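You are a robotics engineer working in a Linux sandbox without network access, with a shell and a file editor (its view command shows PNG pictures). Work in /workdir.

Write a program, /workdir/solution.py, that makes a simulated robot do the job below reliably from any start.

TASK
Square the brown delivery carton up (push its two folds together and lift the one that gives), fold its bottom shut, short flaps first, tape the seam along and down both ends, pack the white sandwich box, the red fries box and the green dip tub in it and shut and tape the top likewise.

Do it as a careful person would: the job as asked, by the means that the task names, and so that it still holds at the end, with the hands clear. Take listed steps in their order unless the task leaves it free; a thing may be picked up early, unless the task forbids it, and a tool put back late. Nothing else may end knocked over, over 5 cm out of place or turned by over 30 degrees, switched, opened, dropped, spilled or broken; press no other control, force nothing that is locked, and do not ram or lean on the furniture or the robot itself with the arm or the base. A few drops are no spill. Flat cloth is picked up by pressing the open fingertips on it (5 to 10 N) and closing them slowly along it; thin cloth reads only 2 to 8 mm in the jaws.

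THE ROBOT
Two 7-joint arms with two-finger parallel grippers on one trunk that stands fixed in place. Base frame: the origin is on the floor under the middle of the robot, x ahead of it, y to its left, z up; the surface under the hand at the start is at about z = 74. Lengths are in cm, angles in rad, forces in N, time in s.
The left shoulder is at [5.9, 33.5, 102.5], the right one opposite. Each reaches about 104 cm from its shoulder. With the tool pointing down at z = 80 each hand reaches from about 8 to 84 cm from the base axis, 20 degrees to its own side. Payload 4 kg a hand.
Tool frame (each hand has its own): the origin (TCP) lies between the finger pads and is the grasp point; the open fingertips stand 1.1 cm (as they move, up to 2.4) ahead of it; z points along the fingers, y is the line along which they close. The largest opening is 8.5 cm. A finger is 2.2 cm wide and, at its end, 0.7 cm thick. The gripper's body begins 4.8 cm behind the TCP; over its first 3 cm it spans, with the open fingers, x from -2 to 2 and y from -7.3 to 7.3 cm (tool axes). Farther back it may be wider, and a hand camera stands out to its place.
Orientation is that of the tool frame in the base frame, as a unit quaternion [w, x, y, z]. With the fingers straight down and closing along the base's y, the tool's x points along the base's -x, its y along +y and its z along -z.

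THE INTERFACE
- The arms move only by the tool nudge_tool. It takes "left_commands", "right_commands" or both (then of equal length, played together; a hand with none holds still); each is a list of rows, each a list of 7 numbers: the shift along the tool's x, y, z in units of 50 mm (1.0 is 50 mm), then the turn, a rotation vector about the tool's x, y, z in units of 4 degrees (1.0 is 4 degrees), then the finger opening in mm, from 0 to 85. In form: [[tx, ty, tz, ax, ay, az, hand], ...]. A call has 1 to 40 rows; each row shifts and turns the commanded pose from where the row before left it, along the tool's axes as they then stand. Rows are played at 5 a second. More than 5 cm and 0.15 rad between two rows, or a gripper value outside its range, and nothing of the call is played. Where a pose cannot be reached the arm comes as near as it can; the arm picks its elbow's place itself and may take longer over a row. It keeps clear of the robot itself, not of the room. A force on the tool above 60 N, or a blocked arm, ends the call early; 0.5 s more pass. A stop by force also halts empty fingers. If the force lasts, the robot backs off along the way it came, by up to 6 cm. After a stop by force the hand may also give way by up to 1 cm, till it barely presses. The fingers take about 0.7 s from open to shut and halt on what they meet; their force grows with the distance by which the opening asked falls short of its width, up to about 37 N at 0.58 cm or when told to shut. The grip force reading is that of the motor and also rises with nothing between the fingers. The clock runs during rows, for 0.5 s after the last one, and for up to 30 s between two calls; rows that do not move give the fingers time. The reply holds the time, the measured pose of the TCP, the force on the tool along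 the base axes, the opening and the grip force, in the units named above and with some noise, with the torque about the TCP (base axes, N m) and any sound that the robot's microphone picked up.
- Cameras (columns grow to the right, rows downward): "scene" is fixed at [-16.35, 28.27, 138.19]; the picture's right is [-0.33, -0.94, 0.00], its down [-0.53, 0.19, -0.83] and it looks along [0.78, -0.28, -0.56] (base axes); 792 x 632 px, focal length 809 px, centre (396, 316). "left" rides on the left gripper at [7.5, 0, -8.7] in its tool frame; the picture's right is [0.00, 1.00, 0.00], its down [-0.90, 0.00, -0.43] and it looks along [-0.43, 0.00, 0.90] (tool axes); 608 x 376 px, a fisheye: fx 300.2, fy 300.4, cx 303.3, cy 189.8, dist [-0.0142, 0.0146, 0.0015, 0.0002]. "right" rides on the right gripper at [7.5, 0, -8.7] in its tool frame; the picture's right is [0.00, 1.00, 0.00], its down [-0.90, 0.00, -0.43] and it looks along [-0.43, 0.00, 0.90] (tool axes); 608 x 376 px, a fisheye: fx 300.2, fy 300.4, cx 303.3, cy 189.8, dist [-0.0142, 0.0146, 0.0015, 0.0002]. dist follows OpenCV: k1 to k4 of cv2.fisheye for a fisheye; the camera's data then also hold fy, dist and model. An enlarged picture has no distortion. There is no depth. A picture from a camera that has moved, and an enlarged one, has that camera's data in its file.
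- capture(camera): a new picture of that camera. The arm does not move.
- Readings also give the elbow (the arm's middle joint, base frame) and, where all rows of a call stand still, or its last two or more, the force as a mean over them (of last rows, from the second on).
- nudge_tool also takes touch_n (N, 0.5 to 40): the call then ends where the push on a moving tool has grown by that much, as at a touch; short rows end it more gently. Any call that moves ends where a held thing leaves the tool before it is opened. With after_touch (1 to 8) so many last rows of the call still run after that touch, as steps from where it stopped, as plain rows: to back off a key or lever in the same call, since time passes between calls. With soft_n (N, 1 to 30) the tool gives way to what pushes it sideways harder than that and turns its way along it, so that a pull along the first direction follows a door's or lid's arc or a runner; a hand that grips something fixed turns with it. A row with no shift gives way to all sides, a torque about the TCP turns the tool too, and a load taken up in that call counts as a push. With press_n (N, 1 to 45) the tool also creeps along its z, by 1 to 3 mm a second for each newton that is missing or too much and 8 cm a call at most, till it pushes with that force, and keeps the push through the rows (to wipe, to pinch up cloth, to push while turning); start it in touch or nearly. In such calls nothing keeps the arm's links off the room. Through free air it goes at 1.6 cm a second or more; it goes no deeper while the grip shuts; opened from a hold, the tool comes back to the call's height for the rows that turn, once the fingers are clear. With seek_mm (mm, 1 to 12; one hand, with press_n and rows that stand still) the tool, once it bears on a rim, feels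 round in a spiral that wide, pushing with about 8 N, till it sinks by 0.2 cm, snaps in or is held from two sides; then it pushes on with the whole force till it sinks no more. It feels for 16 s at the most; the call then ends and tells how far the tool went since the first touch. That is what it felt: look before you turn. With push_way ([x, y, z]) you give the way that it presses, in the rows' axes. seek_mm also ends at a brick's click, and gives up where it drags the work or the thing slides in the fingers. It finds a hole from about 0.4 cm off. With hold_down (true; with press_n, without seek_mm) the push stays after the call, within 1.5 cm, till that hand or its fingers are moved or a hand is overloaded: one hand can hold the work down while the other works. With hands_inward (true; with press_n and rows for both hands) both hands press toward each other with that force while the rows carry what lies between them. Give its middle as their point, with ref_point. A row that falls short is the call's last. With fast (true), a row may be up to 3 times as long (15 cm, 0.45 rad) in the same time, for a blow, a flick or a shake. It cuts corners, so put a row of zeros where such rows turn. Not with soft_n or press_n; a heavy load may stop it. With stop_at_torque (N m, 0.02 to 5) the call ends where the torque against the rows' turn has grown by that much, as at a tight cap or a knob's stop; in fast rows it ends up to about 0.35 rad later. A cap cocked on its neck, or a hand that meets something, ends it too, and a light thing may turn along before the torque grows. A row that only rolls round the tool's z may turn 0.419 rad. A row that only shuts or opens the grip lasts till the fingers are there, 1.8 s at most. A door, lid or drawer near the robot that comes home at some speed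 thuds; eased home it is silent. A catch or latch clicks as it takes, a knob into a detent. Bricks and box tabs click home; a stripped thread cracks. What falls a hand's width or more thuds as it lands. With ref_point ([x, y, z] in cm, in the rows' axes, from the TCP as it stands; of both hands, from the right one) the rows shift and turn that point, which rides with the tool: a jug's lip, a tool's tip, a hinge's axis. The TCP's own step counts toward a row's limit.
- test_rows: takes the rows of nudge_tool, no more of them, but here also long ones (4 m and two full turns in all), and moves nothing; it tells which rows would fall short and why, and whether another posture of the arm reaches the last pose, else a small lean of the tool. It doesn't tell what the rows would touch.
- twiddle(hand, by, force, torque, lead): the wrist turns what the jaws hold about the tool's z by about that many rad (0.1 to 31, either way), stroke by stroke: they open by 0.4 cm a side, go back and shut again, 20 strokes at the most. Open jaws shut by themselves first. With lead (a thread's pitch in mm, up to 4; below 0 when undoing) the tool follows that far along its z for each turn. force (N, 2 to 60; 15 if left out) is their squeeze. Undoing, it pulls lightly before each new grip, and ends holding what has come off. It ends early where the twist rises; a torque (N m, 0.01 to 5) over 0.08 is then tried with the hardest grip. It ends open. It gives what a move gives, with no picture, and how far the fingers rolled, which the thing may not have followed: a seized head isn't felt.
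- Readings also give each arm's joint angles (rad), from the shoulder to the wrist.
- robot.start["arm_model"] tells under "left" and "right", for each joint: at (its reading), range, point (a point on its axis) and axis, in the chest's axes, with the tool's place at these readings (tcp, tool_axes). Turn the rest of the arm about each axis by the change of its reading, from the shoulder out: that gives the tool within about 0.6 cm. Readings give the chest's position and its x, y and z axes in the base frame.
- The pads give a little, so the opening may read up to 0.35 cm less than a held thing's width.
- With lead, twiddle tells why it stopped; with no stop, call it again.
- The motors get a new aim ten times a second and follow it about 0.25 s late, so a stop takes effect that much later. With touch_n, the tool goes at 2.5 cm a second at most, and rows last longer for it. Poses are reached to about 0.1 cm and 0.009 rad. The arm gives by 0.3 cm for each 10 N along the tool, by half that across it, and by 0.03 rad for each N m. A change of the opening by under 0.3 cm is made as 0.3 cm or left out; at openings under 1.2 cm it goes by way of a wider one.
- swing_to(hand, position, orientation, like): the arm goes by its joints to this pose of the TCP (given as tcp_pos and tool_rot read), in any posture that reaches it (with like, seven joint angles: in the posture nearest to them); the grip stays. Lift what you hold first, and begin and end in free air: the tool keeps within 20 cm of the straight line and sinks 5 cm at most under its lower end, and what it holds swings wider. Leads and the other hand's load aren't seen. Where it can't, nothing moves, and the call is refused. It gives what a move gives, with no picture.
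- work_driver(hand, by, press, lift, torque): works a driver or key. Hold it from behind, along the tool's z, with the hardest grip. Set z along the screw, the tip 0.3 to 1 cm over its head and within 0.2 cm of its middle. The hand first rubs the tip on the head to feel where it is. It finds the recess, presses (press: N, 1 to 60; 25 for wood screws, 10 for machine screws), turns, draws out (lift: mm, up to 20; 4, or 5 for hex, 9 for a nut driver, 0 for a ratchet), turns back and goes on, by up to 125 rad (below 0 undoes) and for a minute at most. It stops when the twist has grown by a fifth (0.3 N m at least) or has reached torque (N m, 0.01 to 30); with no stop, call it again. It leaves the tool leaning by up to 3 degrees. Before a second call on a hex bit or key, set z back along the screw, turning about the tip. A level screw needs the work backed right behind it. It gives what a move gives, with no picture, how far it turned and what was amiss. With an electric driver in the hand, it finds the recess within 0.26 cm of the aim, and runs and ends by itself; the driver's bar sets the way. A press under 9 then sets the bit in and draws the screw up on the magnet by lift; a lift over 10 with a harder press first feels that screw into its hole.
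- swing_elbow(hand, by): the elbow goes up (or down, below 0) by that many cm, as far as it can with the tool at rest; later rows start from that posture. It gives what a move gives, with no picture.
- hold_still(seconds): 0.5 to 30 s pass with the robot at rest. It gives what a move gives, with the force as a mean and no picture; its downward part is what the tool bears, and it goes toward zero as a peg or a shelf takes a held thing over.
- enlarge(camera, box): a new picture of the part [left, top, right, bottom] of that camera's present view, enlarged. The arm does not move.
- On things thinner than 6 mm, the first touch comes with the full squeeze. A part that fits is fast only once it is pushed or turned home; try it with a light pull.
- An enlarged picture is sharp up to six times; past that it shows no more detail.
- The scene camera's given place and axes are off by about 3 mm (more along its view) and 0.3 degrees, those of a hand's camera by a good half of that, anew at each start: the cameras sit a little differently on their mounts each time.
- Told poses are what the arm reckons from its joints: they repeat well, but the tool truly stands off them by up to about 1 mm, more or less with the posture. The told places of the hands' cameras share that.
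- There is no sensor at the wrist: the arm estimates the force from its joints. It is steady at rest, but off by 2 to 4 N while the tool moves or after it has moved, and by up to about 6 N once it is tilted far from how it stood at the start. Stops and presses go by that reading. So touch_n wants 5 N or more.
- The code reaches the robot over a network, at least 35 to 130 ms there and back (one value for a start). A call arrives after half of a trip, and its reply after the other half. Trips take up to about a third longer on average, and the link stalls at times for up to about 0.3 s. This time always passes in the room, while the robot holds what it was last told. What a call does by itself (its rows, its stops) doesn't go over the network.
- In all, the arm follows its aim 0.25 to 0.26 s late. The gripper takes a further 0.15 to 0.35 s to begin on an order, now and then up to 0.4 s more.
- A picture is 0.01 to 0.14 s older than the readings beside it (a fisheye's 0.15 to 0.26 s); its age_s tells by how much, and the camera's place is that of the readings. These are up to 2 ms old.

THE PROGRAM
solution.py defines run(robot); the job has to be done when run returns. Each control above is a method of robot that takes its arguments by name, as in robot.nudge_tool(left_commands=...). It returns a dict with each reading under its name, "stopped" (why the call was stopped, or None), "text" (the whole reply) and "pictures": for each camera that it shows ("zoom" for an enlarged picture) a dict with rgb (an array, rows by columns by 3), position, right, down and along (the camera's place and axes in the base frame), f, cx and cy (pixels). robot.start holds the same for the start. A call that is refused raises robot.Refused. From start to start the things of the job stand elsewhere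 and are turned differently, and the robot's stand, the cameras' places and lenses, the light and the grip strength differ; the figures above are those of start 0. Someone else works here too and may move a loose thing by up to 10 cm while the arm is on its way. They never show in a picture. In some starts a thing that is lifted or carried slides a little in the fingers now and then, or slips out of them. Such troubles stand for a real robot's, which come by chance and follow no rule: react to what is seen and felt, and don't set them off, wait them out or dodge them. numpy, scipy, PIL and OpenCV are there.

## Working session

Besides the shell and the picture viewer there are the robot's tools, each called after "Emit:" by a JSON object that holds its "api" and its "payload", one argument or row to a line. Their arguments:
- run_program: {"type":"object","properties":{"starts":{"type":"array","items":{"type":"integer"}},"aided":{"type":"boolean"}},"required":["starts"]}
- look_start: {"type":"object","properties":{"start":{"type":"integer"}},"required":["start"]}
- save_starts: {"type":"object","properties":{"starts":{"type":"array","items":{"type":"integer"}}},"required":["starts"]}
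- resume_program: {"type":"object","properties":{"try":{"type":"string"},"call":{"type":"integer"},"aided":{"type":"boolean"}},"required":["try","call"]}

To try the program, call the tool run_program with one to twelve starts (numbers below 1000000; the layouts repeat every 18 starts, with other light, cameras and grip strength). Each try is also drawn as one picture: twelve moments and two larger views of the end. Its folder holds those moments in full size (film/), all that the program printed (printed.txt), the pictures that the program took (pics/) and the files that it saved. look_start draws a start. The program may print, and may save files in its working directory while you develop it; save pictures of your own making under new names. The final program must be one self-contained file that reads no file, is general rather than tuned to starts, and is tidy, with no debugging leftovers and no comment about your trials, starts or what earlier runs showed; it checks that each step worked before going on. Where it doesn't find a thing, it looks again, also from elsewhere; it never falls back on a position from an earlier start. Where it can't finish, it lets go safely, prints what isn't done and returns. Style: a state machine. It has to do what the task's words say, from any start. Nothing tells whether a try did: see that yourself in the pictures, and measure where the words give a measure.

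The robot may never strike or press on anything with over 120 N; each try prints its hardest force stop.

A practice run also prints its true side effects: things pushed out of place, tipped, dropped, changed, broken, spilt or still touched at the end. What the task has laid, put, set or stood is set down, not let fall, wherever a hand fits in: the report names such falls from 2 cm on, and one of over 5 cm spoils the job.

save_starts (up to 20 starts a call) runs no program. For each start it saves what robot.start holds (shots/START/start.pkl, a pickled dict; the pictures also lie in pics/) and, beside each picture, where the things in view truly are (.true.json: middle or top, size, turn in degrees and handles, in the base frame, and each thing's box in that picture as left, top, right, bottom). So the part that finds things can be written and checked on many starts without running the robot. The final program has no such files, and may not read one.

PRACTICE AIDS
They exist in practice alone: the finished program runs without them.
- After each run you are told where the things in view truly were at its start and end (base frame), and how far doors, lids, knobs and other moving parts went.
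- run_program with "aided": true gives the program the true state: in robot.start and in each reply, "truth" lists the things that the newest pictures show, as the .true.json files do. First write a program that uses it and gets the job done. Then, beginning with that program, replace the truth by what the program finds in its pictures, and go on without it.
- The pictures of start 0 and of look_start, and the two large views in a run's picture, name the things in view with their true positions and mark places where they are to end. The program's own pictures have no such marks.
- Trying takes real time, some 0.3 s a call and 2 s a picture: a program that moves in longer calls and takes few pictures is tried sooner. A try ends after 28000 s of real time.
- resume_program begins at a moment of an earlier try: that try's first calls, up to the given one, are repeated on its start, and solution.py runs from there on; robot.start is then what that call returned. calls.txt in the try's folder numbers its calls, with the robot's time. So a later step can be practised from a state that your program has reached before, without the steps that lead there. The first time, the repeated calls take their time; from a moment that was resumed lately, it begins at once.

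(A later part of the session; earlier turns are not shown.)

Emit:
{"api": "run_program", "payload": {
  "starts": [12,5],
  "aided": true
}}

```text
start 12: the program ran to its end; ended at 42 s after 14 calls; force stops 0; side effects: none; picture: runs/008_start12/film.png
truly, at the start (base frame, cm): brown delivery carton middle [58.5, -17.5, 74.2], turned -90.0 degrees; white sandwich box middle [61.9, 16.9, 77.3], turned 70.0 degrees; brown delivery carton inside top [54.0, -17.5, 82.8], turned -90.0 degrees; red fries box middle [70.8, 13.4, 77.2], turned 65.0 degrees; green dip tub middle [79.1, 10.1, 77.1], turned 68.0 degrees; brown delivery carton back bottom flap middle [49.1, -34.5, 75.2], turned to 0.0 degrees (shut 90.0, open 0.0); brown delivery carton right bottom flap middle [49.5, -38.0, 74.5], turned to -0.0 degrees (shut 90.0, open 0.0); brown delivery carton back wall middle [58.5, -34.5, 75.2], turned to 178.0 degrees (shut 90.0, open 0.0); brown delivery carton front bottom flap middle [49.1, -17.5, 74.2], turned to 0.0 degrees (shut 90.0, open 0.0); brown delivery carton right wall middle [58.5, -38.0, 74.5], turned to 2.0 degrees (shut 90.0, open 0.0); brown delivery carton left bottom flap middle [49.5, -14.0, 74.9], turned to 0.0 degrees (shut 90.0, open 0.0); black order board middle [70.3, 13.6, 74.6], turned 68.0 degrees; brown delivery carton left wall middle [58.5, -14.0, 74.9], turned to 2.0 degrees (shut 90.0, open 0.0); brown delivery carton back top flap middle [67.9, -34.5, 75.2], turned to 0.0 degrees (shut 90.0, open 0.0); brown delivery carton right top flap middle [67.5, -38.0, 74.5], turned to -0.0 degrees (shut 90.0, open 0.0); brown delivery carton front top flap middle [67.9, -17.5, 74.2], turned to 0.0 degrees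 (shut 90.0, open 0.0)
truly, at the end (base frame, cm): brown delivery carton middle [58.5, -20.8, 74.2], turned -90.0 degrees; white sandwich box middle [61.9, 16.9, 77.3], turned 70.0 degrees; brown delivery carton inside top [54.1, -20.8, 82.8], turned -90.0 degrees; red fries box middle [70.8, 13.4, 77.2], turned 65.0 degrees; green dip tub middle [79.1, 10.1, 77.1], turned 68.0 degrees; brown delivery carton left wall middle [58.5, -16.4, 78.0], turned to 24.1 degrees (shut 90.0, open 0.0); brown delivery carton left top flap middle [67.5, -16.4, 78.0], turned to 0.0 degrees (shut 90.0, open 0.0); brown delivery carton left bottom flap middle [49.5, -16.5, 78.0], turned to 0.0 degrees (shut 90.0, open 0.0); brown delivery carton back wall middle [58.6, -36.3, 81.5], turned to 155.9 degrees (shut 90.0, open 0.0); brown delivery carton right wall middle [58.6, -40.6, 77.7], turned to 24.1 degrees (shut 90.0, open 0.0); brown delivery carton front top flap middle [67.9, -20.7, 74.2], turned to 0.0 degrees (shut 90.0, open 0.0); brown delivery carton back top flap middle [67.9, -36.3, 81.5], turned to 0.0 degrees (shut 90.0, open 0.0); brown delivery carton back bottom flap middle [49.2, -36.3, 81.5], turned to 0.0 degrees (shut 90.0, open 0.0); brown delivery carton front bottom flap middle [49.1, -20.8, 74.2], turned to 0.0 degrees (shut 90.0, open 0.0); brown delivery carton right top flap middle [67.6, -40.6, 77.7], turned to -0.0 degrees (shut 90.0, open 0.0); brown delivery carton right bottom flap middle [49.6, -40.6, 77.7], turned to -0.0 degrees (shut 90.0, open 0.0)
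truly, parts that move: brown delivery carton back bottom flap turns from 90 (shut) to 0 (open) degrees: 0 at the start, 0 to 0 on the way, 0 at the end; brown delivery carton right bottom flap turns from 90 (shut) to 0 (open) degrees: -0 at the start, -0 to -0 on the way, -0 at the end; brown delivery carton back wall turns from 90 (shut) to 0 (open) degrees: 178 at the start, 90.1 to 178 on the way, 155.9 at the end; brown delivery carton front bottom flap turns from 90 (shut) to 0 (open) degrees: 0 at the start, 0 to 0 on the way, 0 at the end; brown delivery carton right wall turns from 90 (shut) to 0 (open) degrees: 2 at the start, 2 to 89.9 on the way, 24.1 at the end; brown delivery carton left bottom flap turns from 90 (shut) to 0 (open) degrees: 0 at the start, 0 to 0 on the way, 0 at the end; brown delivery carton left wall turns from 90 (shut) to 0 (open) degrees: 2 at the start, 2 to 89.9 on the way, 24.1 at the end; brown delivery carton back top flap turns from 90 (shut) to 0 (open) degrees: 0 at the start, 0 to 0 on the way, 0 at the end

start 5: the program ran to its end; ended at 41 s after 14 calls; force stops 0; side effects: order carton right is still touched; order carton left is still touched; picture: runs/008_start5/film.png
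truly, at the start (base frame, cm): brown delivery carton middle [60.3, -16.5, 74.2], turned -33.0 degrees; white sandwich box middle [47.6, 7.3, 77.3], turned -112.0 degrees; brown delivery carton inside top [57.9, -20.3, 82.8], turned -33.0 degrees; red fries box middle [38.9, 11.1, 77.2], turned -117.0 degrees; green dip tub middle [30.7, 14.7, 77.1], turned -114.0 degrees; brown delivery carton left bottom flap middle [52.5, -22.2, 74.9], turned to 0.0 degrees (shut 90.0, open 0.0); brown delivery carton front bottom flap middle [55.3, -24.4, 74.2], turned to 0.0 degrees (shut 90.0, open 0.0); brown delivery carton left wall middle [57.4, -14.6, 74.9], turned to 2.0 degrees (shut 90.0, open 0.0); black order board middle [39.4, 10.9, 74.6], turned -114.0 degrees; brown delivery carton back bottom flap middle [69.5, -33.6, 75.2], turned to 0.0 degrees (shut 90.0, open 0.0); brown delivery carton right bottom flap middle [72.7, -35.2, 74.5], turned to -0.0 degrees (shut 90.0, open 0.0); brown delivery carton back wall middle [74.6, -25.7, 75.2], turned to 178.0 degrees (shut 90.0, open 0.0); brown delivery carton left top flap middle [62.3, -7.1, 74.9], turned to 0.0 degrees (shut 90.0, open 0.0); brown delivery carton front top flap middle [65.4, -8.6, 74.2], turned to 0.0 degrees (shut 90.0, open 0.0); brown delivery carton right wall middle [77.6, -27.6, 74.5], turned to 2.0 degrees (shut 90.0, open 0.0); brown delivery carton back top flap middle [79.7, -17.8, 75.2], turned to 0.0 degrees (shut 90.0, open 0.0)
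truly, at the end (base frame, cm): brown delivery carton middle [63.3, -18.4, 74.3], turned -33.0 degrees; white sandwich box middle [47.6, 7.3, 77.3], turned -112.0 degrees; brown delivery carton inside top [60.8, -22.1, 83.0], turned -33.0 degrees; red fries box middle [38.9, 11.1, 77.2], turned -117.0 degrees; green dip tub middle [30.7, 14.7, 77.1], turned -114.0 degrees; brown delivery carton left wall middle [53.4, -12.1, 82.9], turned to 86.3 degrees (shut 90.0, open 0.0); brown delivery carton left top flap middle [58.2, -4.5, 82.9], turned to 0.0 degrees (shut 90.0, open 0.0); brown delivery carton right wall middle [73.9, -25.2, 83.1], turned to 86.3 degrees (shut 90.0, open 0.0); brown delivery carton left bottom flap middle [48.6, -19.7, 82.9], turned to 0.0 degrees (shut 90.0, open 0.0); brown delivery carton right bottom flap middle [69.1, -32.8, 83.1], turned to -0.0 degrees (shut 90.0, open 0.0); brown delivery carton back wall middle [64.0, -18.9, 91.6], turned to 93.7 degrees (shut 90.0, open 0.0); brown delivery carton right top flap middle [78.8, -17.6, 83.1], turned to -0.0 degrees (shut 90.0, open 0.0); brown delivery carton back bottom flap middle [59.0, -26.8, 91.6], turned to 0.0 degrees (shut 90.0, open 0.0); brown delivery carton front top flap middle [68.3, -10.5, 74.3], turned to 0.0 degrees (shut 90.0, open 0.0); brown delivery carton back top flap middle [69.1, -11.0, 91.6], turned to 0.0 degrees (shut 90.0, open 0.0); brown delivery carton front bottom flap middle [58.2, -26.3, 74.3], turned to 0.0 degrees (shut 90.0, open 0.0)
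truly, parts that move: brown delivery carton left bottom flap turns from 90 (shut) to 0 (open) degrees: 0 at the start, 0 to 0 on the way, 0 at the end; brown delivery carton front bottom flap turns from 90 (shut) to 0 (open) degrees: 0 at the start, 0 to 0 on the way, 0 at the end; brown delivery carton left wall turns from 90 (shut) to 0 (open) degrees: 2 at the start, 2 to 92 on the way, 86.3 at the end; brown delivery carton back bottom flap turns from 90 (shut) to 0 (open) degrees: 0 at the start, 0 to 0 on the way, 0 at the end; brown delivery carton right bottom flap turns from 90 (shut) to 0 (open) degrees: -0 at the start, -0 to -0 on the way, -0 at the end; brown delivery carton back wall turns from 90 (shut) to 0 (open) degrees: 178 at the start, 88 to 178 on the way, 93.7 at the end; brown delivery carton left top flap turns from 90 (shut) to 0 (open) degrees: 0 at the start, 0 to 0 on the way, 0 at the end; brown delivery carton front top flap turns from 90 (shut) to 0 (open) degrees: 0 at the start, 0 to 0 on the way, 0 at the end
```

```bash
cd /workdir; for d in $(ls -d runs/* | tail -2); do echo $d; cut -c1-200 $d/log.txt; ls $d/pics | grep png | tr '\n' ' '; done
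```

```text
runs/008_start12
plan left (np.float64(0.38842229112455773), array([ 0.19,  0.71, -0.78,  1.52,  0.92,  0.77, -1.26]), np.float64(0.00031263543499464113), np.float64(0.7870869117143533), array([ 0.46,  0.91, -0.07,  1
[1] swing |l p(-14.2 0.1 20.4) e(-0.0 0.0 0.0) a0 F(0.7 -2.4 1.3) M(0.09 -0.02 0.38) w8.51
   q [0.209, 0.696, -0.742, 1.511, 0.876, 0.757, -1.227]
plan right (np.float64(0.45163098161619736), array([-1.14,  0.83, -1.11,  1.74,  0.71,  0.66, -0.13]), np.float64(6.209724604468384e-05), np.float64(0.6692973548984142), array([-1.07,  0.91, -1.25,  1
[2] swing |r p(31.1 0.1 16.5) e(-0.0 0.0 0.0) a0 F(-1.0 -2.9 1.0) M(0.16 -0.26 -0.30) w8.51
   q [-1.117, 0.805, -1.066, 1.737, 0.656, 0.639, -0.086]
[3]  |l p(-14.1 0.0 2.7) e(0.0 -0.1 -0.1) a0 F(-0.8 -1.7 -0.3) M(0.33 -0.00 0.48) w0.0 |r p(31.1 0.0 3.2) e(-0.0 -0.0 -0.1) a0 F(-1.0 -2.3 0.3) M(0.34 -0.21 -0.25) w0.0
[4]  |l p(-13.2 0.2 2.8) e(-0.2 0.1 -0.0) a0 F(-4.2 -1.6 1.4) M(0.20 -0.03 0.27) w0.0 |r p(29.8 0.0 3.2) e(0.3 -0.0 -0.1) a0 F(3.0 -1.7 0.0) M(0.36 -0.12 -0.33) w0.0
   truth  lw=2.0 C=[58.6, -17.3, 74.2] yaw=-90.0 tilt=0
[5]  |l p(-13.7 0.3 2.7) e(-0.7 0.2 -0.1) a1 F(-9.7 -4.0 0.9) M(0.76 0.11 0.23) w0.0 |r p(28.8 0.0 8.6) e(0.7 -0.1 0.0) a1 F(9.1 -3.4 1.5) M(0.42 -0.43 -0.35) w0.0
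   truth  lw=2.0 C=[58.6, -16.7, 75.7] yaw=-90.0 tilt=8
[6]  |l p(-13.0 0.2 2.7) e(-0.4 0.1 -0.1) a1 F(-6.4 -0.7 0.1) M(0.11 -0.14 0.08) w0.0 |r p(27.1 0.1 12.4) e(0.2 -0.0 0.0) a0 F(2.5 -2.2 2.6) M(0.14 -0.45 -0.39) w0.0
   truth  lw=35.3 C=[58.6, -17.7, 74.2] yaw=-90.0 tilt=0
[7]  |l p(-11.8 0.3 2.8) e(-0.2 0.1 -0.0) a1 F(-4.1 -1.6 0.6) M(0.04 0.10 0.29) w0.0 |r p(22.4 0.1 18.0) e(0.0 -0.1 0.1) a0 F(1.4 -3.9 3.2) M(0.40 -0.27 -0.40) w0.0
   truth  lw=64.9 C=[58.6, -19.4, 74.2] yaw=-90.0 tilt=0
[8]  |l p(-11.0 0.4 2.8) e(-0.3 0.0 -0.0) a1 F(-7.2 -2.4 -0.5) M(0.04 -0.51 0.04) w0.0 |r p(16.9 0.3 19.5) e(0.2 0.1 0.2) a0 F(5.1 -2.2 5.2) M(0.33 -0.03 -0.38) w0.0
   truth  lw=89.9 C=[58.6, -20.7, 74.2] yaw=-90.0 tilt=0
[10]  |r p(18.8 0.2 19.8) e(0.1 -0.0 -0.0) a0 F(-0.3 -4.9 -0.6) M(0.46 -0.06 -0.33) w0.0
   truth  lw=84.1 C=[58.5, -21.0, 74.4] yaw=-90.0 tilt=1
[11]  |r p(21.8 0.2 19.8) e(0.1 -0.1 -0.0) a0 F(0.1 -2.8 0.4) M(0.22 -0.28 -0.45) w0.0
   truth  lw=71.3 C=[58.5, -20.8, 74.8] yaw=-90.0 tilt=3
[12]  |r p(25.7 0.2 19.8) e(0.0 -0.1 -0.0) a0 F(-1.1 -2.5 0.4) M(0.24 -0.14 -0.47) w0.0
   truth  lw=24.1 C=[58.5, -20.8, 74.2] yaw=-90.0 tilt=0
[13] wait |l p(-10.6 0.3 2.8) e(-0.0 -0.1 0.0) a1 F(-1.0 -0.5 -0.1) M(0.04 0.07 0.17) w0.0 |r p(25.7 0.2 19.8) e(0.0 -0.1 -0.0) a0 F(-1.1 -2.7 0.4) M(0.25 -0.15 -0.48) w0.0
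   truth  lw=24.1 C=[58.5, -20.8, 74.2] yaw=-90.0 tilt=0
000_left.png 000_right.png 000_scene.png 013_scene.png 019_scene.png runs/008_start5
plan left (np.float64(0.3170093075194118), array([ 0.71,  0.83, -0.64,  1.2 ,  0.95,  1.43, -2.39]), np.float64(0.000989300090202768), np.float64(0.5711465420944442), array([ 1.48,  1.07,  0.75,  1.66
[1] swing |l p(-14.2 0.1 20.4) e(-0.0 0.0 0.0) a0 F(1.1 1.2 1.0) M(-0.25 0.08 0.08) w8.51
   q [0.737, 0.817, -0.581, 1.199, 0.906, 1.405, -2.367]
plan right (np.float64(0.2637583666309862), array([-0.54,  1.41, -1.45,  0.66,  0.77,  1.1 ,  0.99]), np.float64(0.0003256904828695132), np.float64(0.2643729872492716), array([-0.36,  1.4 , -1.19,  0.
[2] swing |r p(30.5 -0.8 16.4) e(-0.0 0.0 -0.0) a0 F(-0.7 1.6 1.0) M(-0.29 -0.02 0.00) w8.51
   q [-0.534, 1.393, -1.388, 0.653, 0.693, 1.089, 1.018]
[3]  |l p(-14.1 0.1 2.8) e(0.0 0.0 -0.0) a0 F(0.9 0.8 1.7) M(-0.19 0.08 0.04) w0.0 |r p(30.5 -0.9 3.4) e(-0.1 -0.0 0.1) a0 F(1.6 1.8 0.9) M(-0.36 0.21 0.18) w0.0
[4]  |l p(-13.1 0.0 2.8) e(-0.1 -0.1 -0.0) a1 F(-5.4 1.7 3.2) M(-0.38 -0.01 -0.09) w0.0 |r p(29.3 -1.1 3.4) e(0.3 -0.2 0.1) a1 F(5.3 2.1 -0.3) M(-0.26 0.06 -0.14) w0.0
   truth  lw=2.0 C=[60.1, -16.5, 74.2] yaw=-33.0 tilt=0
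[5]  |l p(-13.5 0.0 2.7) e(-0.4 -0.1 -0.1) a1 F(-8.9 1.6 3.4) M(-0.28 0.31 -0.02) w0.0 |r p(28.4 -1.4 9.0) e(0.8 -0.6 0.4) a1 F(11.8 2.3 2.8) M(-0.38 -0.25 -0.22) w0.0
   truth  lw=2.0 C=[59.7, -16.3, 75.8] yaw=-33.0 tilt=8
[6]  |l p(-12.9 0.0 2.7) e(-0.3 -0.1 -0.1) a1 F(-5.8 1.0 2.6) M(-0.36 0.06 -0.07) w0.0 |r p(26.9 -1.0 12.7) e(0.3 -0.2 0.2) a1 F(5.6 0.9 2.0) M(-0.22 0.07 0.08) w0.0
   truth  lw=35.5 C=[60.5, -16.7, 74.2] yaw=-33.0 tilt=0
[7]  |l p(-11.6 0.2 2.8) e(-0.0 -0.0 0.0) a1 F(-1.0 0.9 1.2) M(-0.16 0.19 0.04) w0.0 |r p(22.2 -0.6 18.1) e(0.0 -0.0 0.1) a0 F(4.7 1.4 1.2) M(-0.22 0.28 0.22) w0.0
   truth  lw=66.1 C=[62.1, -17.6, 74.2] yaw=-33.0 tilt=0
[8]  |l p(-10.8 0.2 2.7) e(-0.1 -0.1 -0.1) a1 F(-4.2 1.7 -0.3) M(-0.30 -0.12 -0.33) w0.0 |r p(16.9 -0.5 19.4) e(0.2 -0.1 0.1) a1 F(8.4 0.6 4.4) M(-0.27 0.23 0.38) w0.0
   truth  lw=92.0 C=[63.5, -18.5, 74.2] yaw=-32.0 tilt=0
[10]  |r p(17.8 -0.5 19.6) e(-0.9 -0.1 -0.2) a0 F(1.7 2.7 -0.1) M(-0.41 0.13 0.35) w0.0
   + ['right hand out of reach, approached as far as the arm can: row 3 (row 3: joint 4 at its end (1 is at the shoulder); short by 0.8 cm and 0.0 rad)']
   truth  lw=87.5 C=[63.3, -18.4, 74.3] yaw=-32.0 tilt=0
[11]  |r p(18.0 -0.5 19.7) e(-3.7 -0.1 -0.1) a0 F(1.4 1.7 -0.2) M(-0.22 0.11 0.24) w0.0
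   + ['right hand out of reach, approached as far as the arm can: row 1 (row 1: joint 4 at its end (1 is at the shoulder); short by 0.9 cm and 0.0 rad)']
   truth  lw=86.8 C=[63.3, -18.4, 74.3] yaw=-32.0 tilt=1
[12]  |r p(18.1 -0.6 19.7) e(-7.6 -0.2 -0.1) a1 F(0.2 1.7 1.8) M(-0.41 -0.06 0.16) w0.0
   + ['right hand out of reach, approached as far as the arm can: row 1 (row 1: joint 4 at its end (1 is at the shoulder); short by 0.9 cm and 0.0 rad)']
   truth  lw=86.4 C=[63.3, -18.4, 74.3] yaw=-33.0 tilt=1
[13] wait |l p(-10.6 0.3 2.8) e(-0.0 -0.0 0.0) a1 F(-0.0 1.9 0.9) M(-0.31 0.05 -0.19) w0.0 |r p(18.1 -0.6 19.7) e(-7.6 -0.2 -0.1) a1 F(0.2 1.7 1.8) M(-0.42 -0.07 0.18) w0.0
   truth  lw=86.3 C=[63.3, -18.4, 74.3] yaw=-33.0 tilt=1
000_left.png 000_right.png 000_scene.png 013_scene.png 019_scene.png 
```

```bash
cd /workdir; ls; ls dev runs; cat dev/lib.py
```

```text
__pycache__
dev
log.txt
mk.sh
mont.py
pics
runs
shots
solution.py
start0
tmp
dev:
exp1.py
exp2.py
exp3.py
exp4.py
exp5.py
k1.py
k2.py
k3.py
lib.py
util.py

runs:
002_start4
003_start4
004_start4
005_start12
005_start14
006_start14
007_start12
008_start12
008_start5
import numpy as np, json, time
import cv2
from scipy.spatial.transform import Rotation as Rot, Slerp
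np.set_printoptions(precision=2, suppress=True, linewidth=160)
UP = np.array([0., 0., 1.])
LOGF = open('log.txt', 'w')
def log(*a):
    print(*a, file=LOGF); LOGF.flush()
def unit(v):
    v = np.asarray(v, float); return v / np.linalg.norm(v)
def rot(axis, deg):
    return Rot.from_rotvec(unit(axis) * np.radians(deg)).as_matrix()
def frame(z, x=None, y=None):
    z = unit(z)
    if x is not None:
        x = unit(np.asarray(x, float) - np.dot(x, z) * z); y = np.cross(z, x)
    else:
        y = unit(np.asarray(y, float) - np.dot(y, z) * z); x = np.cross(y, z)
    return np.column_stack([x, y, z])
def q2m(q): return Rot.from_quat([q[1], q[2], q[3], q[0]]).as_matrix()
def m2q(R):
    q = Rot.from_matrix(R).as_quat(); return [float(q[3]), float(q[0]), float(q[1]), float(q[2])]
def ang(Ra, Rb): return np.linalg.norm(Rot.from_matrix(Ra.T @ Rb).as_rotvec())

class Bot:
    def __init__(s, robot):
        s.r = robot; s.last = robot.start; s.truth = {}; s.n = 0
        s.cmd = {}; s.grip = {}; s.basis = np.eye(3); s.org = np.zeros(3)
        s.take(robot.start)
        if 'left_tcp_pos' not in robot.start:
            s.take(robot.hold_still(seconds=0.5))
        for h in ('left', 'right'):
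            s.sync(h); s.grip[h] = min(85., max(0., s.last[h + '_width'] * 10))
    def take(s, r):
        if 'left_tcp_pos' in r: s.last = r
        for t in r.get('truth', []) or []: s.truth[t['name'].replace('brown delivery carton', 'C')] = t
        return r
    def pose(s, h): return np.array(s.last[h + '_tcp_pos'], float), q2m(s.last[h + '_tool_rot'])
    def force(s, h): return np.array(s.last[h + '_ft_force'], float)
    def sync(s, h): s.cmd[h] = s.pose(h)
    def report(s, tag='', hands=('left', 'right')):
        o = f"[{s.n}] {tag}"
        B = s.basis
        f = lambda v, n=1: '(' + ' '.join(f'{x:.{n}f}' for x in v) + ')'
        for h in hands:
            p, R = s.pose(h)
            o += f" |{h[0]} p{f((p - s.org) @ B)} e{f((p - s.cmd[h][0]) @ B)} a{np.degrees(ang(R, s.cmd[h][1])):.0f} F{f(s.force(h) @ B)} M{f(np.array(s.last[h+'_moment']) @ B, 2)} w{s.last[h + '_width']}"
        if s.last.get('stopped'): o += ' STOP ' + str(s.last['stopped'])[10:70]
        log(o)
    def move(s, left=None, right=None, step=3.0, turn=8.0, tag='', hold=0, **kw):
        """each hand: list of (p, R[, grip]); both lists of equal length"""
        ways = {h: w for h, w in (('left', left), ('right', right)) if w is not None}
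        for h in ways:
            if isinstance(ways[h], tuple): ways[h] = [ways[h]]
        n = max(len(w) for w in ways.values())
        seq = {h: [] for h in ways}
        cur = {h: (*s.cmd[h], s.grip[h]) for h in ways}
        for i in range(n):
            goal = {}
            k = 1
            for h, w in ways.items():
                g = w[min(i, len(w) - 1)]
                p = cur[h][0] if g[0] is None else np.asarray(g[0], float)
                R = cur[h][1] if g[1] is None else g[1]
                goal[h] = (p, R, g[2] if len(g) > 2 else cur[h][2])
                k = max(k, int(np.ceil(np.linalg.norm(p - cur[h][0]) / step - 1e-6)), int(np.ceil(np.degrees(ang(cur[h][1], R)) / turn - 1e-6)))
            for h in ways:
                p0, R0, _ = cur[h]; p1, R1, g = goal[h]
                rv = Rot.from_matrix(R0.T @ R1).as_rotvec()
                for j in range(1, k + 1):
                    seq[h].append((p0 + (p1 - p0) * j / k, R0 @ Rot.from_rotvec(rv * j / k).as_matrix(), g))
                cur[h] = goal[h]
        for h in ways: seq[h] += [seq[h][-1]] * hold
        total = len(next(iter(seq.values())))
        for a in range(0, total, 40):
            args = dict(kw)
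            for h in ways:
                p, R = s.cmd[h]; rows = []
                for p1, R1, g in seq[h][a:a + 40]:
                    rows.append([float(v) for v in (*(R.T @ (p1 - p) / 5), *(Rot.from_matrix(R.T @ R1).as_rotvec() / np.radians(4)), g)])
                    p, R = p1, R1
                s.cmd[h] = (p, R); s.grip[h] = g
                args[h + '_commands'] = rows
            r = s.take(s.r.nudge_tool(**args)); s.n += 1
            s.report(tag, ways)
            extra = [l for l in r['text'].split('\n') if not l.startswith(('time_s', 'left_', 'right_', 'chest', 'left joints', 'right joints', 'stop'))]
            if extra: log('   +', extra)
            if r['stopped'] or 'press_n' in kw or 'soft_n' in kw:
                for h in (s.cmd if 'measured one' in str(r['stopped']) else ways): s.sync(h)
            if r['stopped']: break
        return r
    def swing(s, h, p, R, like=None):
        kw = {} if like is None else dict(like=[float(x) for x in like])
        r = s.take(s.r.swing_to(hand=h, position=[float(x) for x in p], orientation=m2q(R), **kw)); s.n += 1
        s.cmd[h] = (np.array(p, float), R); s.report('swing', [h]); s.sync(h)
        log('   q', s.last[h + '_joint angles'])
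        return r
    def wait(s, t=0.5, tag='wait'):
        r = s.take(s.r.hold_still(seconds=t)); s.n += 1; s.report(tag); return r
    def cap(s, cam='scene'):
        r = s.take(s.r.capture(camera=cam)); s.n += 1; return r['pictures'][cam]
    def zoom(s, cam, box):
        r = s.take(s.r.enlarge(camera=cam, box=[int(x) for x in box])); s.n += 1; return r['pictures']['zoom']
    def look(s, p, size=40, cam='scene'):
        pic = s.r.start['pictures'].get(cam) if cam == 'scene' else None
        if pic is None:
            if not hasattr(s, 'scene'): s.scene = s.cap('scene')
            pic = s.scene
        c = project(pic, p); r = pic['f'] * size / 2 / np.linalg.norm(p - pic['position'])
        c = np.clip(c, [r * 1.25, r], [792 - r * 1.25, 632 - r])
        return s.zoom(cam, [max(0, c[0] - r * 1.25), max(0, c[1] - r), min(792, c[0] + r * 1.25), min(632, c[1] + r)])
    def state(s):
        o = ''
        for k, t in s.truth.items():
            if 'now' in t and (abs(t['now']) > 1.5) and 'back wall' not in k and 'right wall' not in k: o += f" {''.join(w[0] if w != 'back' else 'K' for w in k.split()[1:])}={t['now']}"
        c = s.truth.get('C')
        if c: o += f" C={c['centre']} yaw={c.get('yaw')} tilt={c.get('tilt')}"
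        log('   truth', o)

def axis_rot(a, t):
    K = np.array([[0, -a[2], a[1]], [a[2], 0, -a[0]], [-a[1], a[0], 0]])
    return np.eye(3) + np.sin(t) * K + (1 - np.cos(t)) * K @ K
def rotvec(R):
    w = np.array([R[2, 1] - R[1, 2], R[0, 2] - R[2, 0], R[1, 0] - R[0, 1]]) / 2
    s, c = np.linalg.norm(w), (np.trace(R) - 1) / 2
    if s < 1e-3 and c < 0: return Rot.from_matrix(R).as_rotvec()
    return w * (np.arctan2(s, c) / s if s > 1e-9 else 1.)
class Kin:
    def __init__(s, start, h):
        m = start['arm_model'][h]
        C = np.array(start['chest axes']).T; c = np.array(start['chest position'])
        s.at = np.array(m['at']); s.lim = np.array(m['range'])
        s.pt = np.array(m['point']) @ C.T + c
        s.ax = np.array([unit(C @ a) for a in m['axis']])
        s.tcp = C @ m['tcp'] + c
        U, _, V = np.linalg.svd(C @ np.array(m['tool_axes']).T); s.R = U @ V
    def fk(s, q):
        R = np.eye(3); t = np.zeros(3); P = []; A = []
        for p, a, d in zip(s.pt, s.ax, q - s.at):
            P.append(R @ p + t); A.append(R @ a)
            Q = axis_rot(a, d); t = t + R @ (p - Q @ p); R = R @ Q
        return R @ s.tcp + t, R @ s.R, np.array(P), np.array(A)
    def ik(s, p, R, q, iters=60, margin=0.05):
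        q = np.array(q, float)
        for _ in range(iters):
            p0, R0, P, A = s.fk(q)
            e = np.r_[(p - p0) / 30, rotvec(R @ R0.T)]
            if np.linalg.norm(e) < 1e-3: break
            J = np.vstack([np.cross(A, p0 - P).T / 30, A.T])
            free = np.ones(7)
            for _ in range(2):
                Jf = J * free
                dq = Jf.T @ np.linalg.solve(Jf @ Jf.T + 2e-3 * np.eye(6), e)
                hit = ((q <= s.lim[:, 0] + margin) & (dq < 0)) | ((q >= s.lim[:, 1] - margin) & (dq > 0))
                if not hit.any(): break
                free[hit] = 0
            q = np.clip(q + dq * min(1, .4 / np.abs(dq).max()), s.lim[:, 0] + margin, s.lim[:, 1] - margin)
        return q, np.linalg.norm(e)
def postures(kin, h, p, R, n=24, seed=0):
    rng = np.random.default_rng(seed); out = []
    for i in range(n):
        q0 = np.array([rng.uniform(-1.2, 1.2), rng.uniform(.3, 1.3), rng.uniform(-1.5, 1.5), rng.uniform(.8, 2), rng.uniform(-1.5, 1.5), rng.uniform(-1.5, 1.5), rng.uniform(-2.5, 2.5)])
        q, e = kin.ik(p, R, q0)
        if e < 3e-3:
            P = kin.fk(q)[2]
            room = np.minimum(q - kin.lim[:, 0], kin.lim[:, 1] - q)
            out.append((np.minimum(room, .7).sum() + .02 * min(P[3][2] - 74, 55), q, P[3]))
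    return sorted(out, key=lambda o: -o[0])

def project(pic, P):
    d = np.asarray(P, float) - pic['position']
    x, y, z = d @ pic['right'], d @ pic['down'], d @ pic['along']
    if pic.get('model') == 'fisheye':
        r = np.hypot(x, y) + 1e-9; t = np.arctan2(r, z); k = pic['dist']; t2 = t * t
        s = t * (1 + t2 * (k[0] + t2 * (k[1] + t2 * (k[2] + t2 * k[3])))) / r
        px = np.stack([pic['cx'] + pic['f'] * x * s, pic['cy'] + pic['fy'] * y * s], -1)
        px[t > 1.1] = -1e4
        return px
    z = np.where(z > 1e-3, z, 1e-3)
    return np.stack([pic['cx'] + pic['f'] * x / z, pic['cy'] + pic['f'] * y / z], -1)
def ray(pic, px):
    px = np.asarray(px, float)
    x = (px[..., 0] - pic['cx']) / pic['f']; y = (px[..., 1] - pic['cy']) / pic.get('fy', pic['f'])
    z = np.ones_like(x)
    if pic.get('model') == 'fisheye':
        r = np.hypot(x, y) + 1e-9; t = r.copy(); k = pic['dist']
        for _ in range(8):
            t2 = t * t; t = r / (1 + t2 * (k[0] + t2 * (k[1] + t2 * (k[2] + t2 * k[3]))))
        x, y, z = x * np.sin(t) / r, y * np.sin(t) / r, np.cos(t)
    d = x[..., None] * pic['right'] + y[..., None] * pic['down'] + z[..., None] * pic['along']
    return d / np.linalg.norm(d, axis=-1, keepdims=True)
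def hit(pic, px, z):
    d = ray(pic, px); return pic['position'] + d * ((z - pic['position'][2]) / d[..., 2])[..., None]
def rectify(pic, o, a, b, ra, rb, res):
    """picture of the plane o + s a + t b; columns along a, rows along b"""
    s, t = np.meshgrid(np.arange(ra[0], ra[1], res), np.arange(rb[0], rb[1], res))
    px = project(pic, o + s[..., None] * a + t[..., None] * b).astype(np.float32)
    return cv2.remap(np.ascontiguousarray(pic['rgb']), px[..., 0], px[..., 1], cv2.INTER_LINEAR)

def kins():
    import pickle
    st = pickle.load(open('/workdir/shots/0/start.pkl', 'rb'))
    return {h: Kin(st, h) for h in ('left', 'right')}
KIN = kins()
def follow(kin, q, poses):
    """track poses from q with a pull toward the joints' middles; returns worst error, least room, last q"""
    worst = 0; room = 9
    mid = np.array([0, .7, 0, 1.4, 0, 0, 0])
    for p, R in poses:
        for _ in range(2):
            span = (kin.lim[:, 1] - kin.lim[:, 0]) / 2
            x = (q - kin.lim.mean(1)) / span
            q, e = kin.ik(p, R, q - .15 * x ** 5 * span, iters=12)
        worst = max(worst, e); room = min(room, np.minimum(q - kin.lim[:, 0], kin.lim[:, 1] - q).min())
    return worst, room, q
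def dense(way, step=4., turn=10.):
    out = [way[0][:2]]
    for w in way[1:]:
        p0, R0 = out[-1]; rv = rotvec(R0.T @ w[1])
        k = int(max(1, np.ceil(np.linalg.norm(w[0] - p0) / step), np.ceil(np.degrees(np.linalg.norm(rv)) / turn)))
        out += [(p0 + (w[0] - p0) * j / k, R0 @ Rot.from_rotvec(rv * j / k).as_matrix()) for j in range(1, k + 1)]
    return out
def best_posture(h, way, near=None, n=16):
    kin = KIN[h]; way = dense(way); best = None
    for sc, q, el in postures(kin, h, *way[0], n=n):
        if q[1] < 0 or el[2] < 100: continue
        e, room, q1 = follow(kin, q, way)
        side = el[1] * (1 if h == 'left' else -1)
        score = min(room, .45) - 20 * e + .002 * min(side, 45) - (0 if near is None else .02 * np.abs(q - near).sum())
        if best is None or score > best[0]: best = (score, q, e, room, q1)
    return best
def tip_pose(R, corner, push, L=2.3, half=(1.1, .7)):
    """TCP such that the closed fingertips' lowest leading corner lies at corner"""
    cs = np.array([R @ [sx * half[0], sy * half[1], L] for sx in (1, -1) for sy in (1, -1)])
    c = cs[np.argmax(cs @ (push - .05 * UP))]
    return corner - c
```

```bash
cd /workdir; cat dev/exp5.py; cat mont.py; cat dev/util.py; cat dev/exp2.py
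```

```text
def go(b, h, way):
    s = best_posture(h, way, np.array(b.last[h + '_joint angles'])); log('plan', h, s)
    b.swing(h, *way[0][:2], like=s[1])
def run(robot):
    b = Bot(robot)
    c = b.truth['C']; O = np.array(c['centre']); O[2] = 74.
    a = np.radians(c['yaw']); u = np.array([np.cos(a), np.sin(a), 0]); v = np.cross(UP, u)
    b.org = O; b.basis = np.column_stack([u, v, UP])
    P = lambda x, y, z: O + x * u + y * v + z * UP
    famA = c['yaw'] > -70
    def L(x, z, t):
        R = rot(u, 25) @ rot(v, -t) @ frame(-UP, x=v); return (tip_pose(R, P(x, 0, z), u), R, 0)
    def Rr(x, z, t):
        R = rot(u, 45 if famA else 25) @ rot(v, t) @ frame(-UP, x=v); return (tip_pose(R, P(x, 0, z), -u), R, 0)
    t0 = -3 if famA else 10
    ths = list(range(15, 91, 5))
    sh = lambda t: 3 * np.clip((t - 25) / 65, 0, 1)
    pre = lambda t: np.interp(t, [15, 30, 50, 90], [1.2, .9, .3, .0])
    lw = [L(-12 + sh(t) + .2, np.interp(t, [40, 90], [.45, .9]), np.interp(t, [15, 40, 90], [14, 16, 32])) for t in ths]
    rw = [Rr(12 + sh(t) + 17 * np.cos(np.radians(t)) - pre(t), .35 + 17 * np.sin(np.radians(t)), np.interp(t, [15, 90], [t0, 28])) for t in ths]
    go(b, 'left', [L(-13, 18, 12), L(-13, .4, 12)] + lw); go(b, 'right', [Rr(30, 14, t0), Rr(30, .9, t0)] + rw)
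    b.move(left=[L(-13, 3, 12), L(-13, .42, 12)], right=[Rr(30, 3, t0), Rr(30, .9, t0)], step=2)
    b.move(left=L(-11.8, .42, 12), right=Rr(28.4, .9, t0), step=.3); b.state()
    b.move(left=lw[:2], right=rw[:2], step=.5); b.state()
    b.move(left=lw[2:5], right=rw[2:5], step=.8); b.state()
    b.move(left=lw[5:11], right=rw[5:11], step=.8); b.state()
    b.move(left=lw[11:], right=rw[11:], step=.8); b.state(); b.cap()
    for d in (2, 5, 9):
        b.move(right=(rw[-1][0] + d * u + .5 * UP, None), step=1); b.state()
    b.wait(2); b.state(); b.cap()
#!/usr/bin/env python3
# usage: mont.py run cols scale [crop=l,t,r,b] names...
import sys,glob
from PIL import Image, ImageDraw
run=sorted(glob.glob('runs/*'))[-1] if sys.argv[1]=='last' else glob.glob('runs/'+sys.argv[1]+'*')[0]
cols=int(sys.argv[2]); sc=float(sys.argv[3]); a=sys.argv[4:]; crop=None
if a and a[0].startswith('crop='): crop=[int(x) for x in a[0][5:].split(',')]; a=a[1:]
fs=[]
for n in a: fs+=sorted(glob.glob(f'{run}/pics/{n}*.png')) or sorted(glob.glob(f'{run}/{n}*.png'))
ims=[]
for f in fs:
    im=Image.open(f).convert('RGB')
    if crop and 'scene' in f or crop and 'film' in f: im=im.crop(crop)
    im=im.resize((int(im.width*sc),int(im.height*sc)),Image.LANCZOS)
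    ImageDraw.Draw(im).text((4,2),f.split('/')[-1][:-4],fill=(255,255,0),font_size=16); ims.append(im)
w=max(i.width for i in ims); h=max(i.height for i in ims)
W=Image.new('RGB',(w*cols,h*((len(ims)+cols-1)//cols)))
for k,im in enumerate(ims): W.paste(im,(w*(k%cols),h*(k//cols)))
W.save('tmp/m.png'); print(W.size,len(ims))
import glob
from PIL import Image
def loadpic(path):
    path=glob.glob(path+'*.png')[0][:-4]
    d=json.load(open(path+'.json'))
    d={k:(np.array(v) if isinstance(v,list) else v) for k,v in d.items()}
    d['rgb']=np.array(Image.open(path+'.png').convert('RGB')); return d
def gridded(im,ra,rb,res,step=1):
    im=im.copy(); ov=im.copy()
    for x in np.arange(np.ceil(ra[0]/step)*step,ra[1],step):
        c=int(round((x-ra[0])/res)); cv2.line(ov,(c,0),(c,im.shape[0]),(0,255,255),1)
        cv2.putText(im,f'{x:g}',(c+1,10),0,.35,(255,255,0),1);cv2.putText(ov,f'{x:g}',(c+1,10),0,.35,(255,255,0),1)
    for y in np.arange(np.ceil(rb[0]/step)*step,rb[1],step):
        c=int(round((y-rb[0])/res)); cv2.line(ov,(0,c),(im.shape[1],c),(0,255,255),1)
        cv2.putText(im,f'{y:g}',(0,c-1),0,.35,(255,255,0),1);cv2.putText(ov,f'{y:g}',(0,c-1),0,.35,(255,255,0),1)
    return cv2.addWeighted(im,.7,ov,.3,0)
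def run(robot):
    b = Bot(robot)
    c = b.truth['C']; O = np.array(c['centre']); O[2] = 74.
    a = np.radians(c['yaw']); u = np.array([np.cos(a), np.sin(a), 0]); v = np.cross(UP, u)
    b.org = O; b.basis = np.column_stack([u, v, UP])
    P = lambda x, y, z: O + x * u + y * v + z * UP
    if abs(O[0] - 58.5) < .2: square(b, P, u, v)
    else: gun(b, P, u, v)
def square(b, P, u, v):
    def L(x, z, t):
        R = rot(v, -t) @ frame(-UP, x=-u); return (P(x, 0, z) - 1.87 * R[:, 2] + 1.1 * R[:, 0], R, 60)
    def Rr(x, z, t):
        R = rot(v, t) @ frame(-UP, x=u); return (P(x, 0, z) - 1.87 * R[:, 2] + 1.1 * R[:, 0], R, 60)
    b.swing('left', *L(-13, 20, 10)[:2]); b.swing('right', *Rr(30, 20, 15)[:2])
    b.move(left=[L(-13, 3, 10), L(-13, .5, 10)], right=[Rr(30, 3, 15), Rr(30, 1., 15)], step=2)
    b.move(left=L(-12, .5, 10), right=Rr(28.5, 1., 15), step=.3); b.state()
    def at(th, d): 
        return Rr(-12 + d * np.cos(np.radians(th)), .45 + d * np.sin(np.radians(th)), 15)
    b.move(left=[L(-11.8, .5, 10 + t) for t in (3, 6, 9, 12)], right=[at(t, 40.5) for t in (3, 6, 9, 12)], step=.7); b.state()
    for d in (40, 39.5, 39, 38.5, 38, 37.5):
        b.move(left=L(-11.8, .5, 22), right=at(12, d), step=.3); b.state()
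        if b.truth['C left wall']['now'] > 8: break
    b.cap()
    for t in (40, 50, 60, 70, 80, 90, 100, 110, 115):
        th = np.radians(t)
        b.move(left=L(-12, .5, 22), right=Rr(12 + 17 * np.cos(th) - .4, .4 + 17 * np.sin(th), 15), step=.7, tag=str(t)); b.state()
        if t in (60, 90): b.cap()
    b.cap()
    b.move(right=Rr(17, 17, 15), step=.7); b.state()
    b.wait(3); b.cap(); b.state()
def gun(b, P, u, v):
    hub = np.array([71.15, -63.1, 77.]); xg = np.array([1., 0, 0]); G0 = np.column_stack([xg, np.cross(UP, xg), UP])
    t = np.radians(45)
    Rt = frame([np.sin(t), 0, -np.cos(t)], x=[np.cos(t), 0, np.sin(t)])
    grip = np.array([-9.5, -2.8, 0]); roller = np.array([10.5, -6, 0])
    b.swing('right', hub + [-8, -2.8, 18], frame(-UP, x=xg)); b.cap('right'); b.zoom('right', [150, 0, 450, 300])
    b.move(right=[(hub + grip - 8 * Rt[:, 2], Rt, 50), (hub + grip, Rt, 50)], step=2); b.cap('right')
    b.move(right=(None, None, 0)); b.wait(); b.cap('right')
    b.move(right=(hub + grip + [0, 0, 6], None), step=1, hold=3); b.cap('right')
    b.move(right=(hub + grip + [0, 10, 28], None), step=2, hold=3); b.cap('right')
    def T(p, d, lean):
        # roller centre at p, travelling along d, handle leaning forward by lean
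        zg = np.cross(-UP, -d); G = rot(zg, lean) @ np.column_stack([-UP, -d, zg])
        if (G[:, 0] @ d) * lean > 0: G = rot(zg, -lean) @ np.column_stack([-UP, -d, zg])
        return (p + G @ (grip - roller), G @ Rt)
    d = -v
    b.move(right=T(P(20, 9, 12), d, 20), step=2, turn=6, hold=3); b.cap('right')
    Rl = rot(v, -30) @ frame(-UP, x=-u)
    b.swing('left', P(6, 0, 20), Rl)
    b.move(left=(P(8, 0, 5), Rl, 60)); b.move(left=(P(8, 0, 2.8), Rl, 60), step=.3); b.cap('left'); b.cap()
    b.move(right=T(P(20, 9, 5), d, 20), step=2)
    b.move(right=T(P(20, 9, 1), d, 20), step=.4, touch_n=6); b.cap('right')
    z = (b.pose('right')[0] - T(P(20, 9, 0), d, 20)[0])[2] - .3; log('z', z)
    for y in (9, 8, 6, 3, 0, -4):
        b.move(right=T(P(20, y, z), d, 20), step=.5, hold=3)
    b.look(P(20, 0, 2), 30); b.cap('right')
    b.move(right=T(P(20, -8, z + 5), d, 20), step=.5, hold=3); b.look(P(20, 0, 2), 30); b.cap('right')
    b.move(right=T(P(20, -8, z + 12), d, 20), step=.5, hold=3); b.look(P(20, 0, 2), 30); b.cap('right'); b.state()
```

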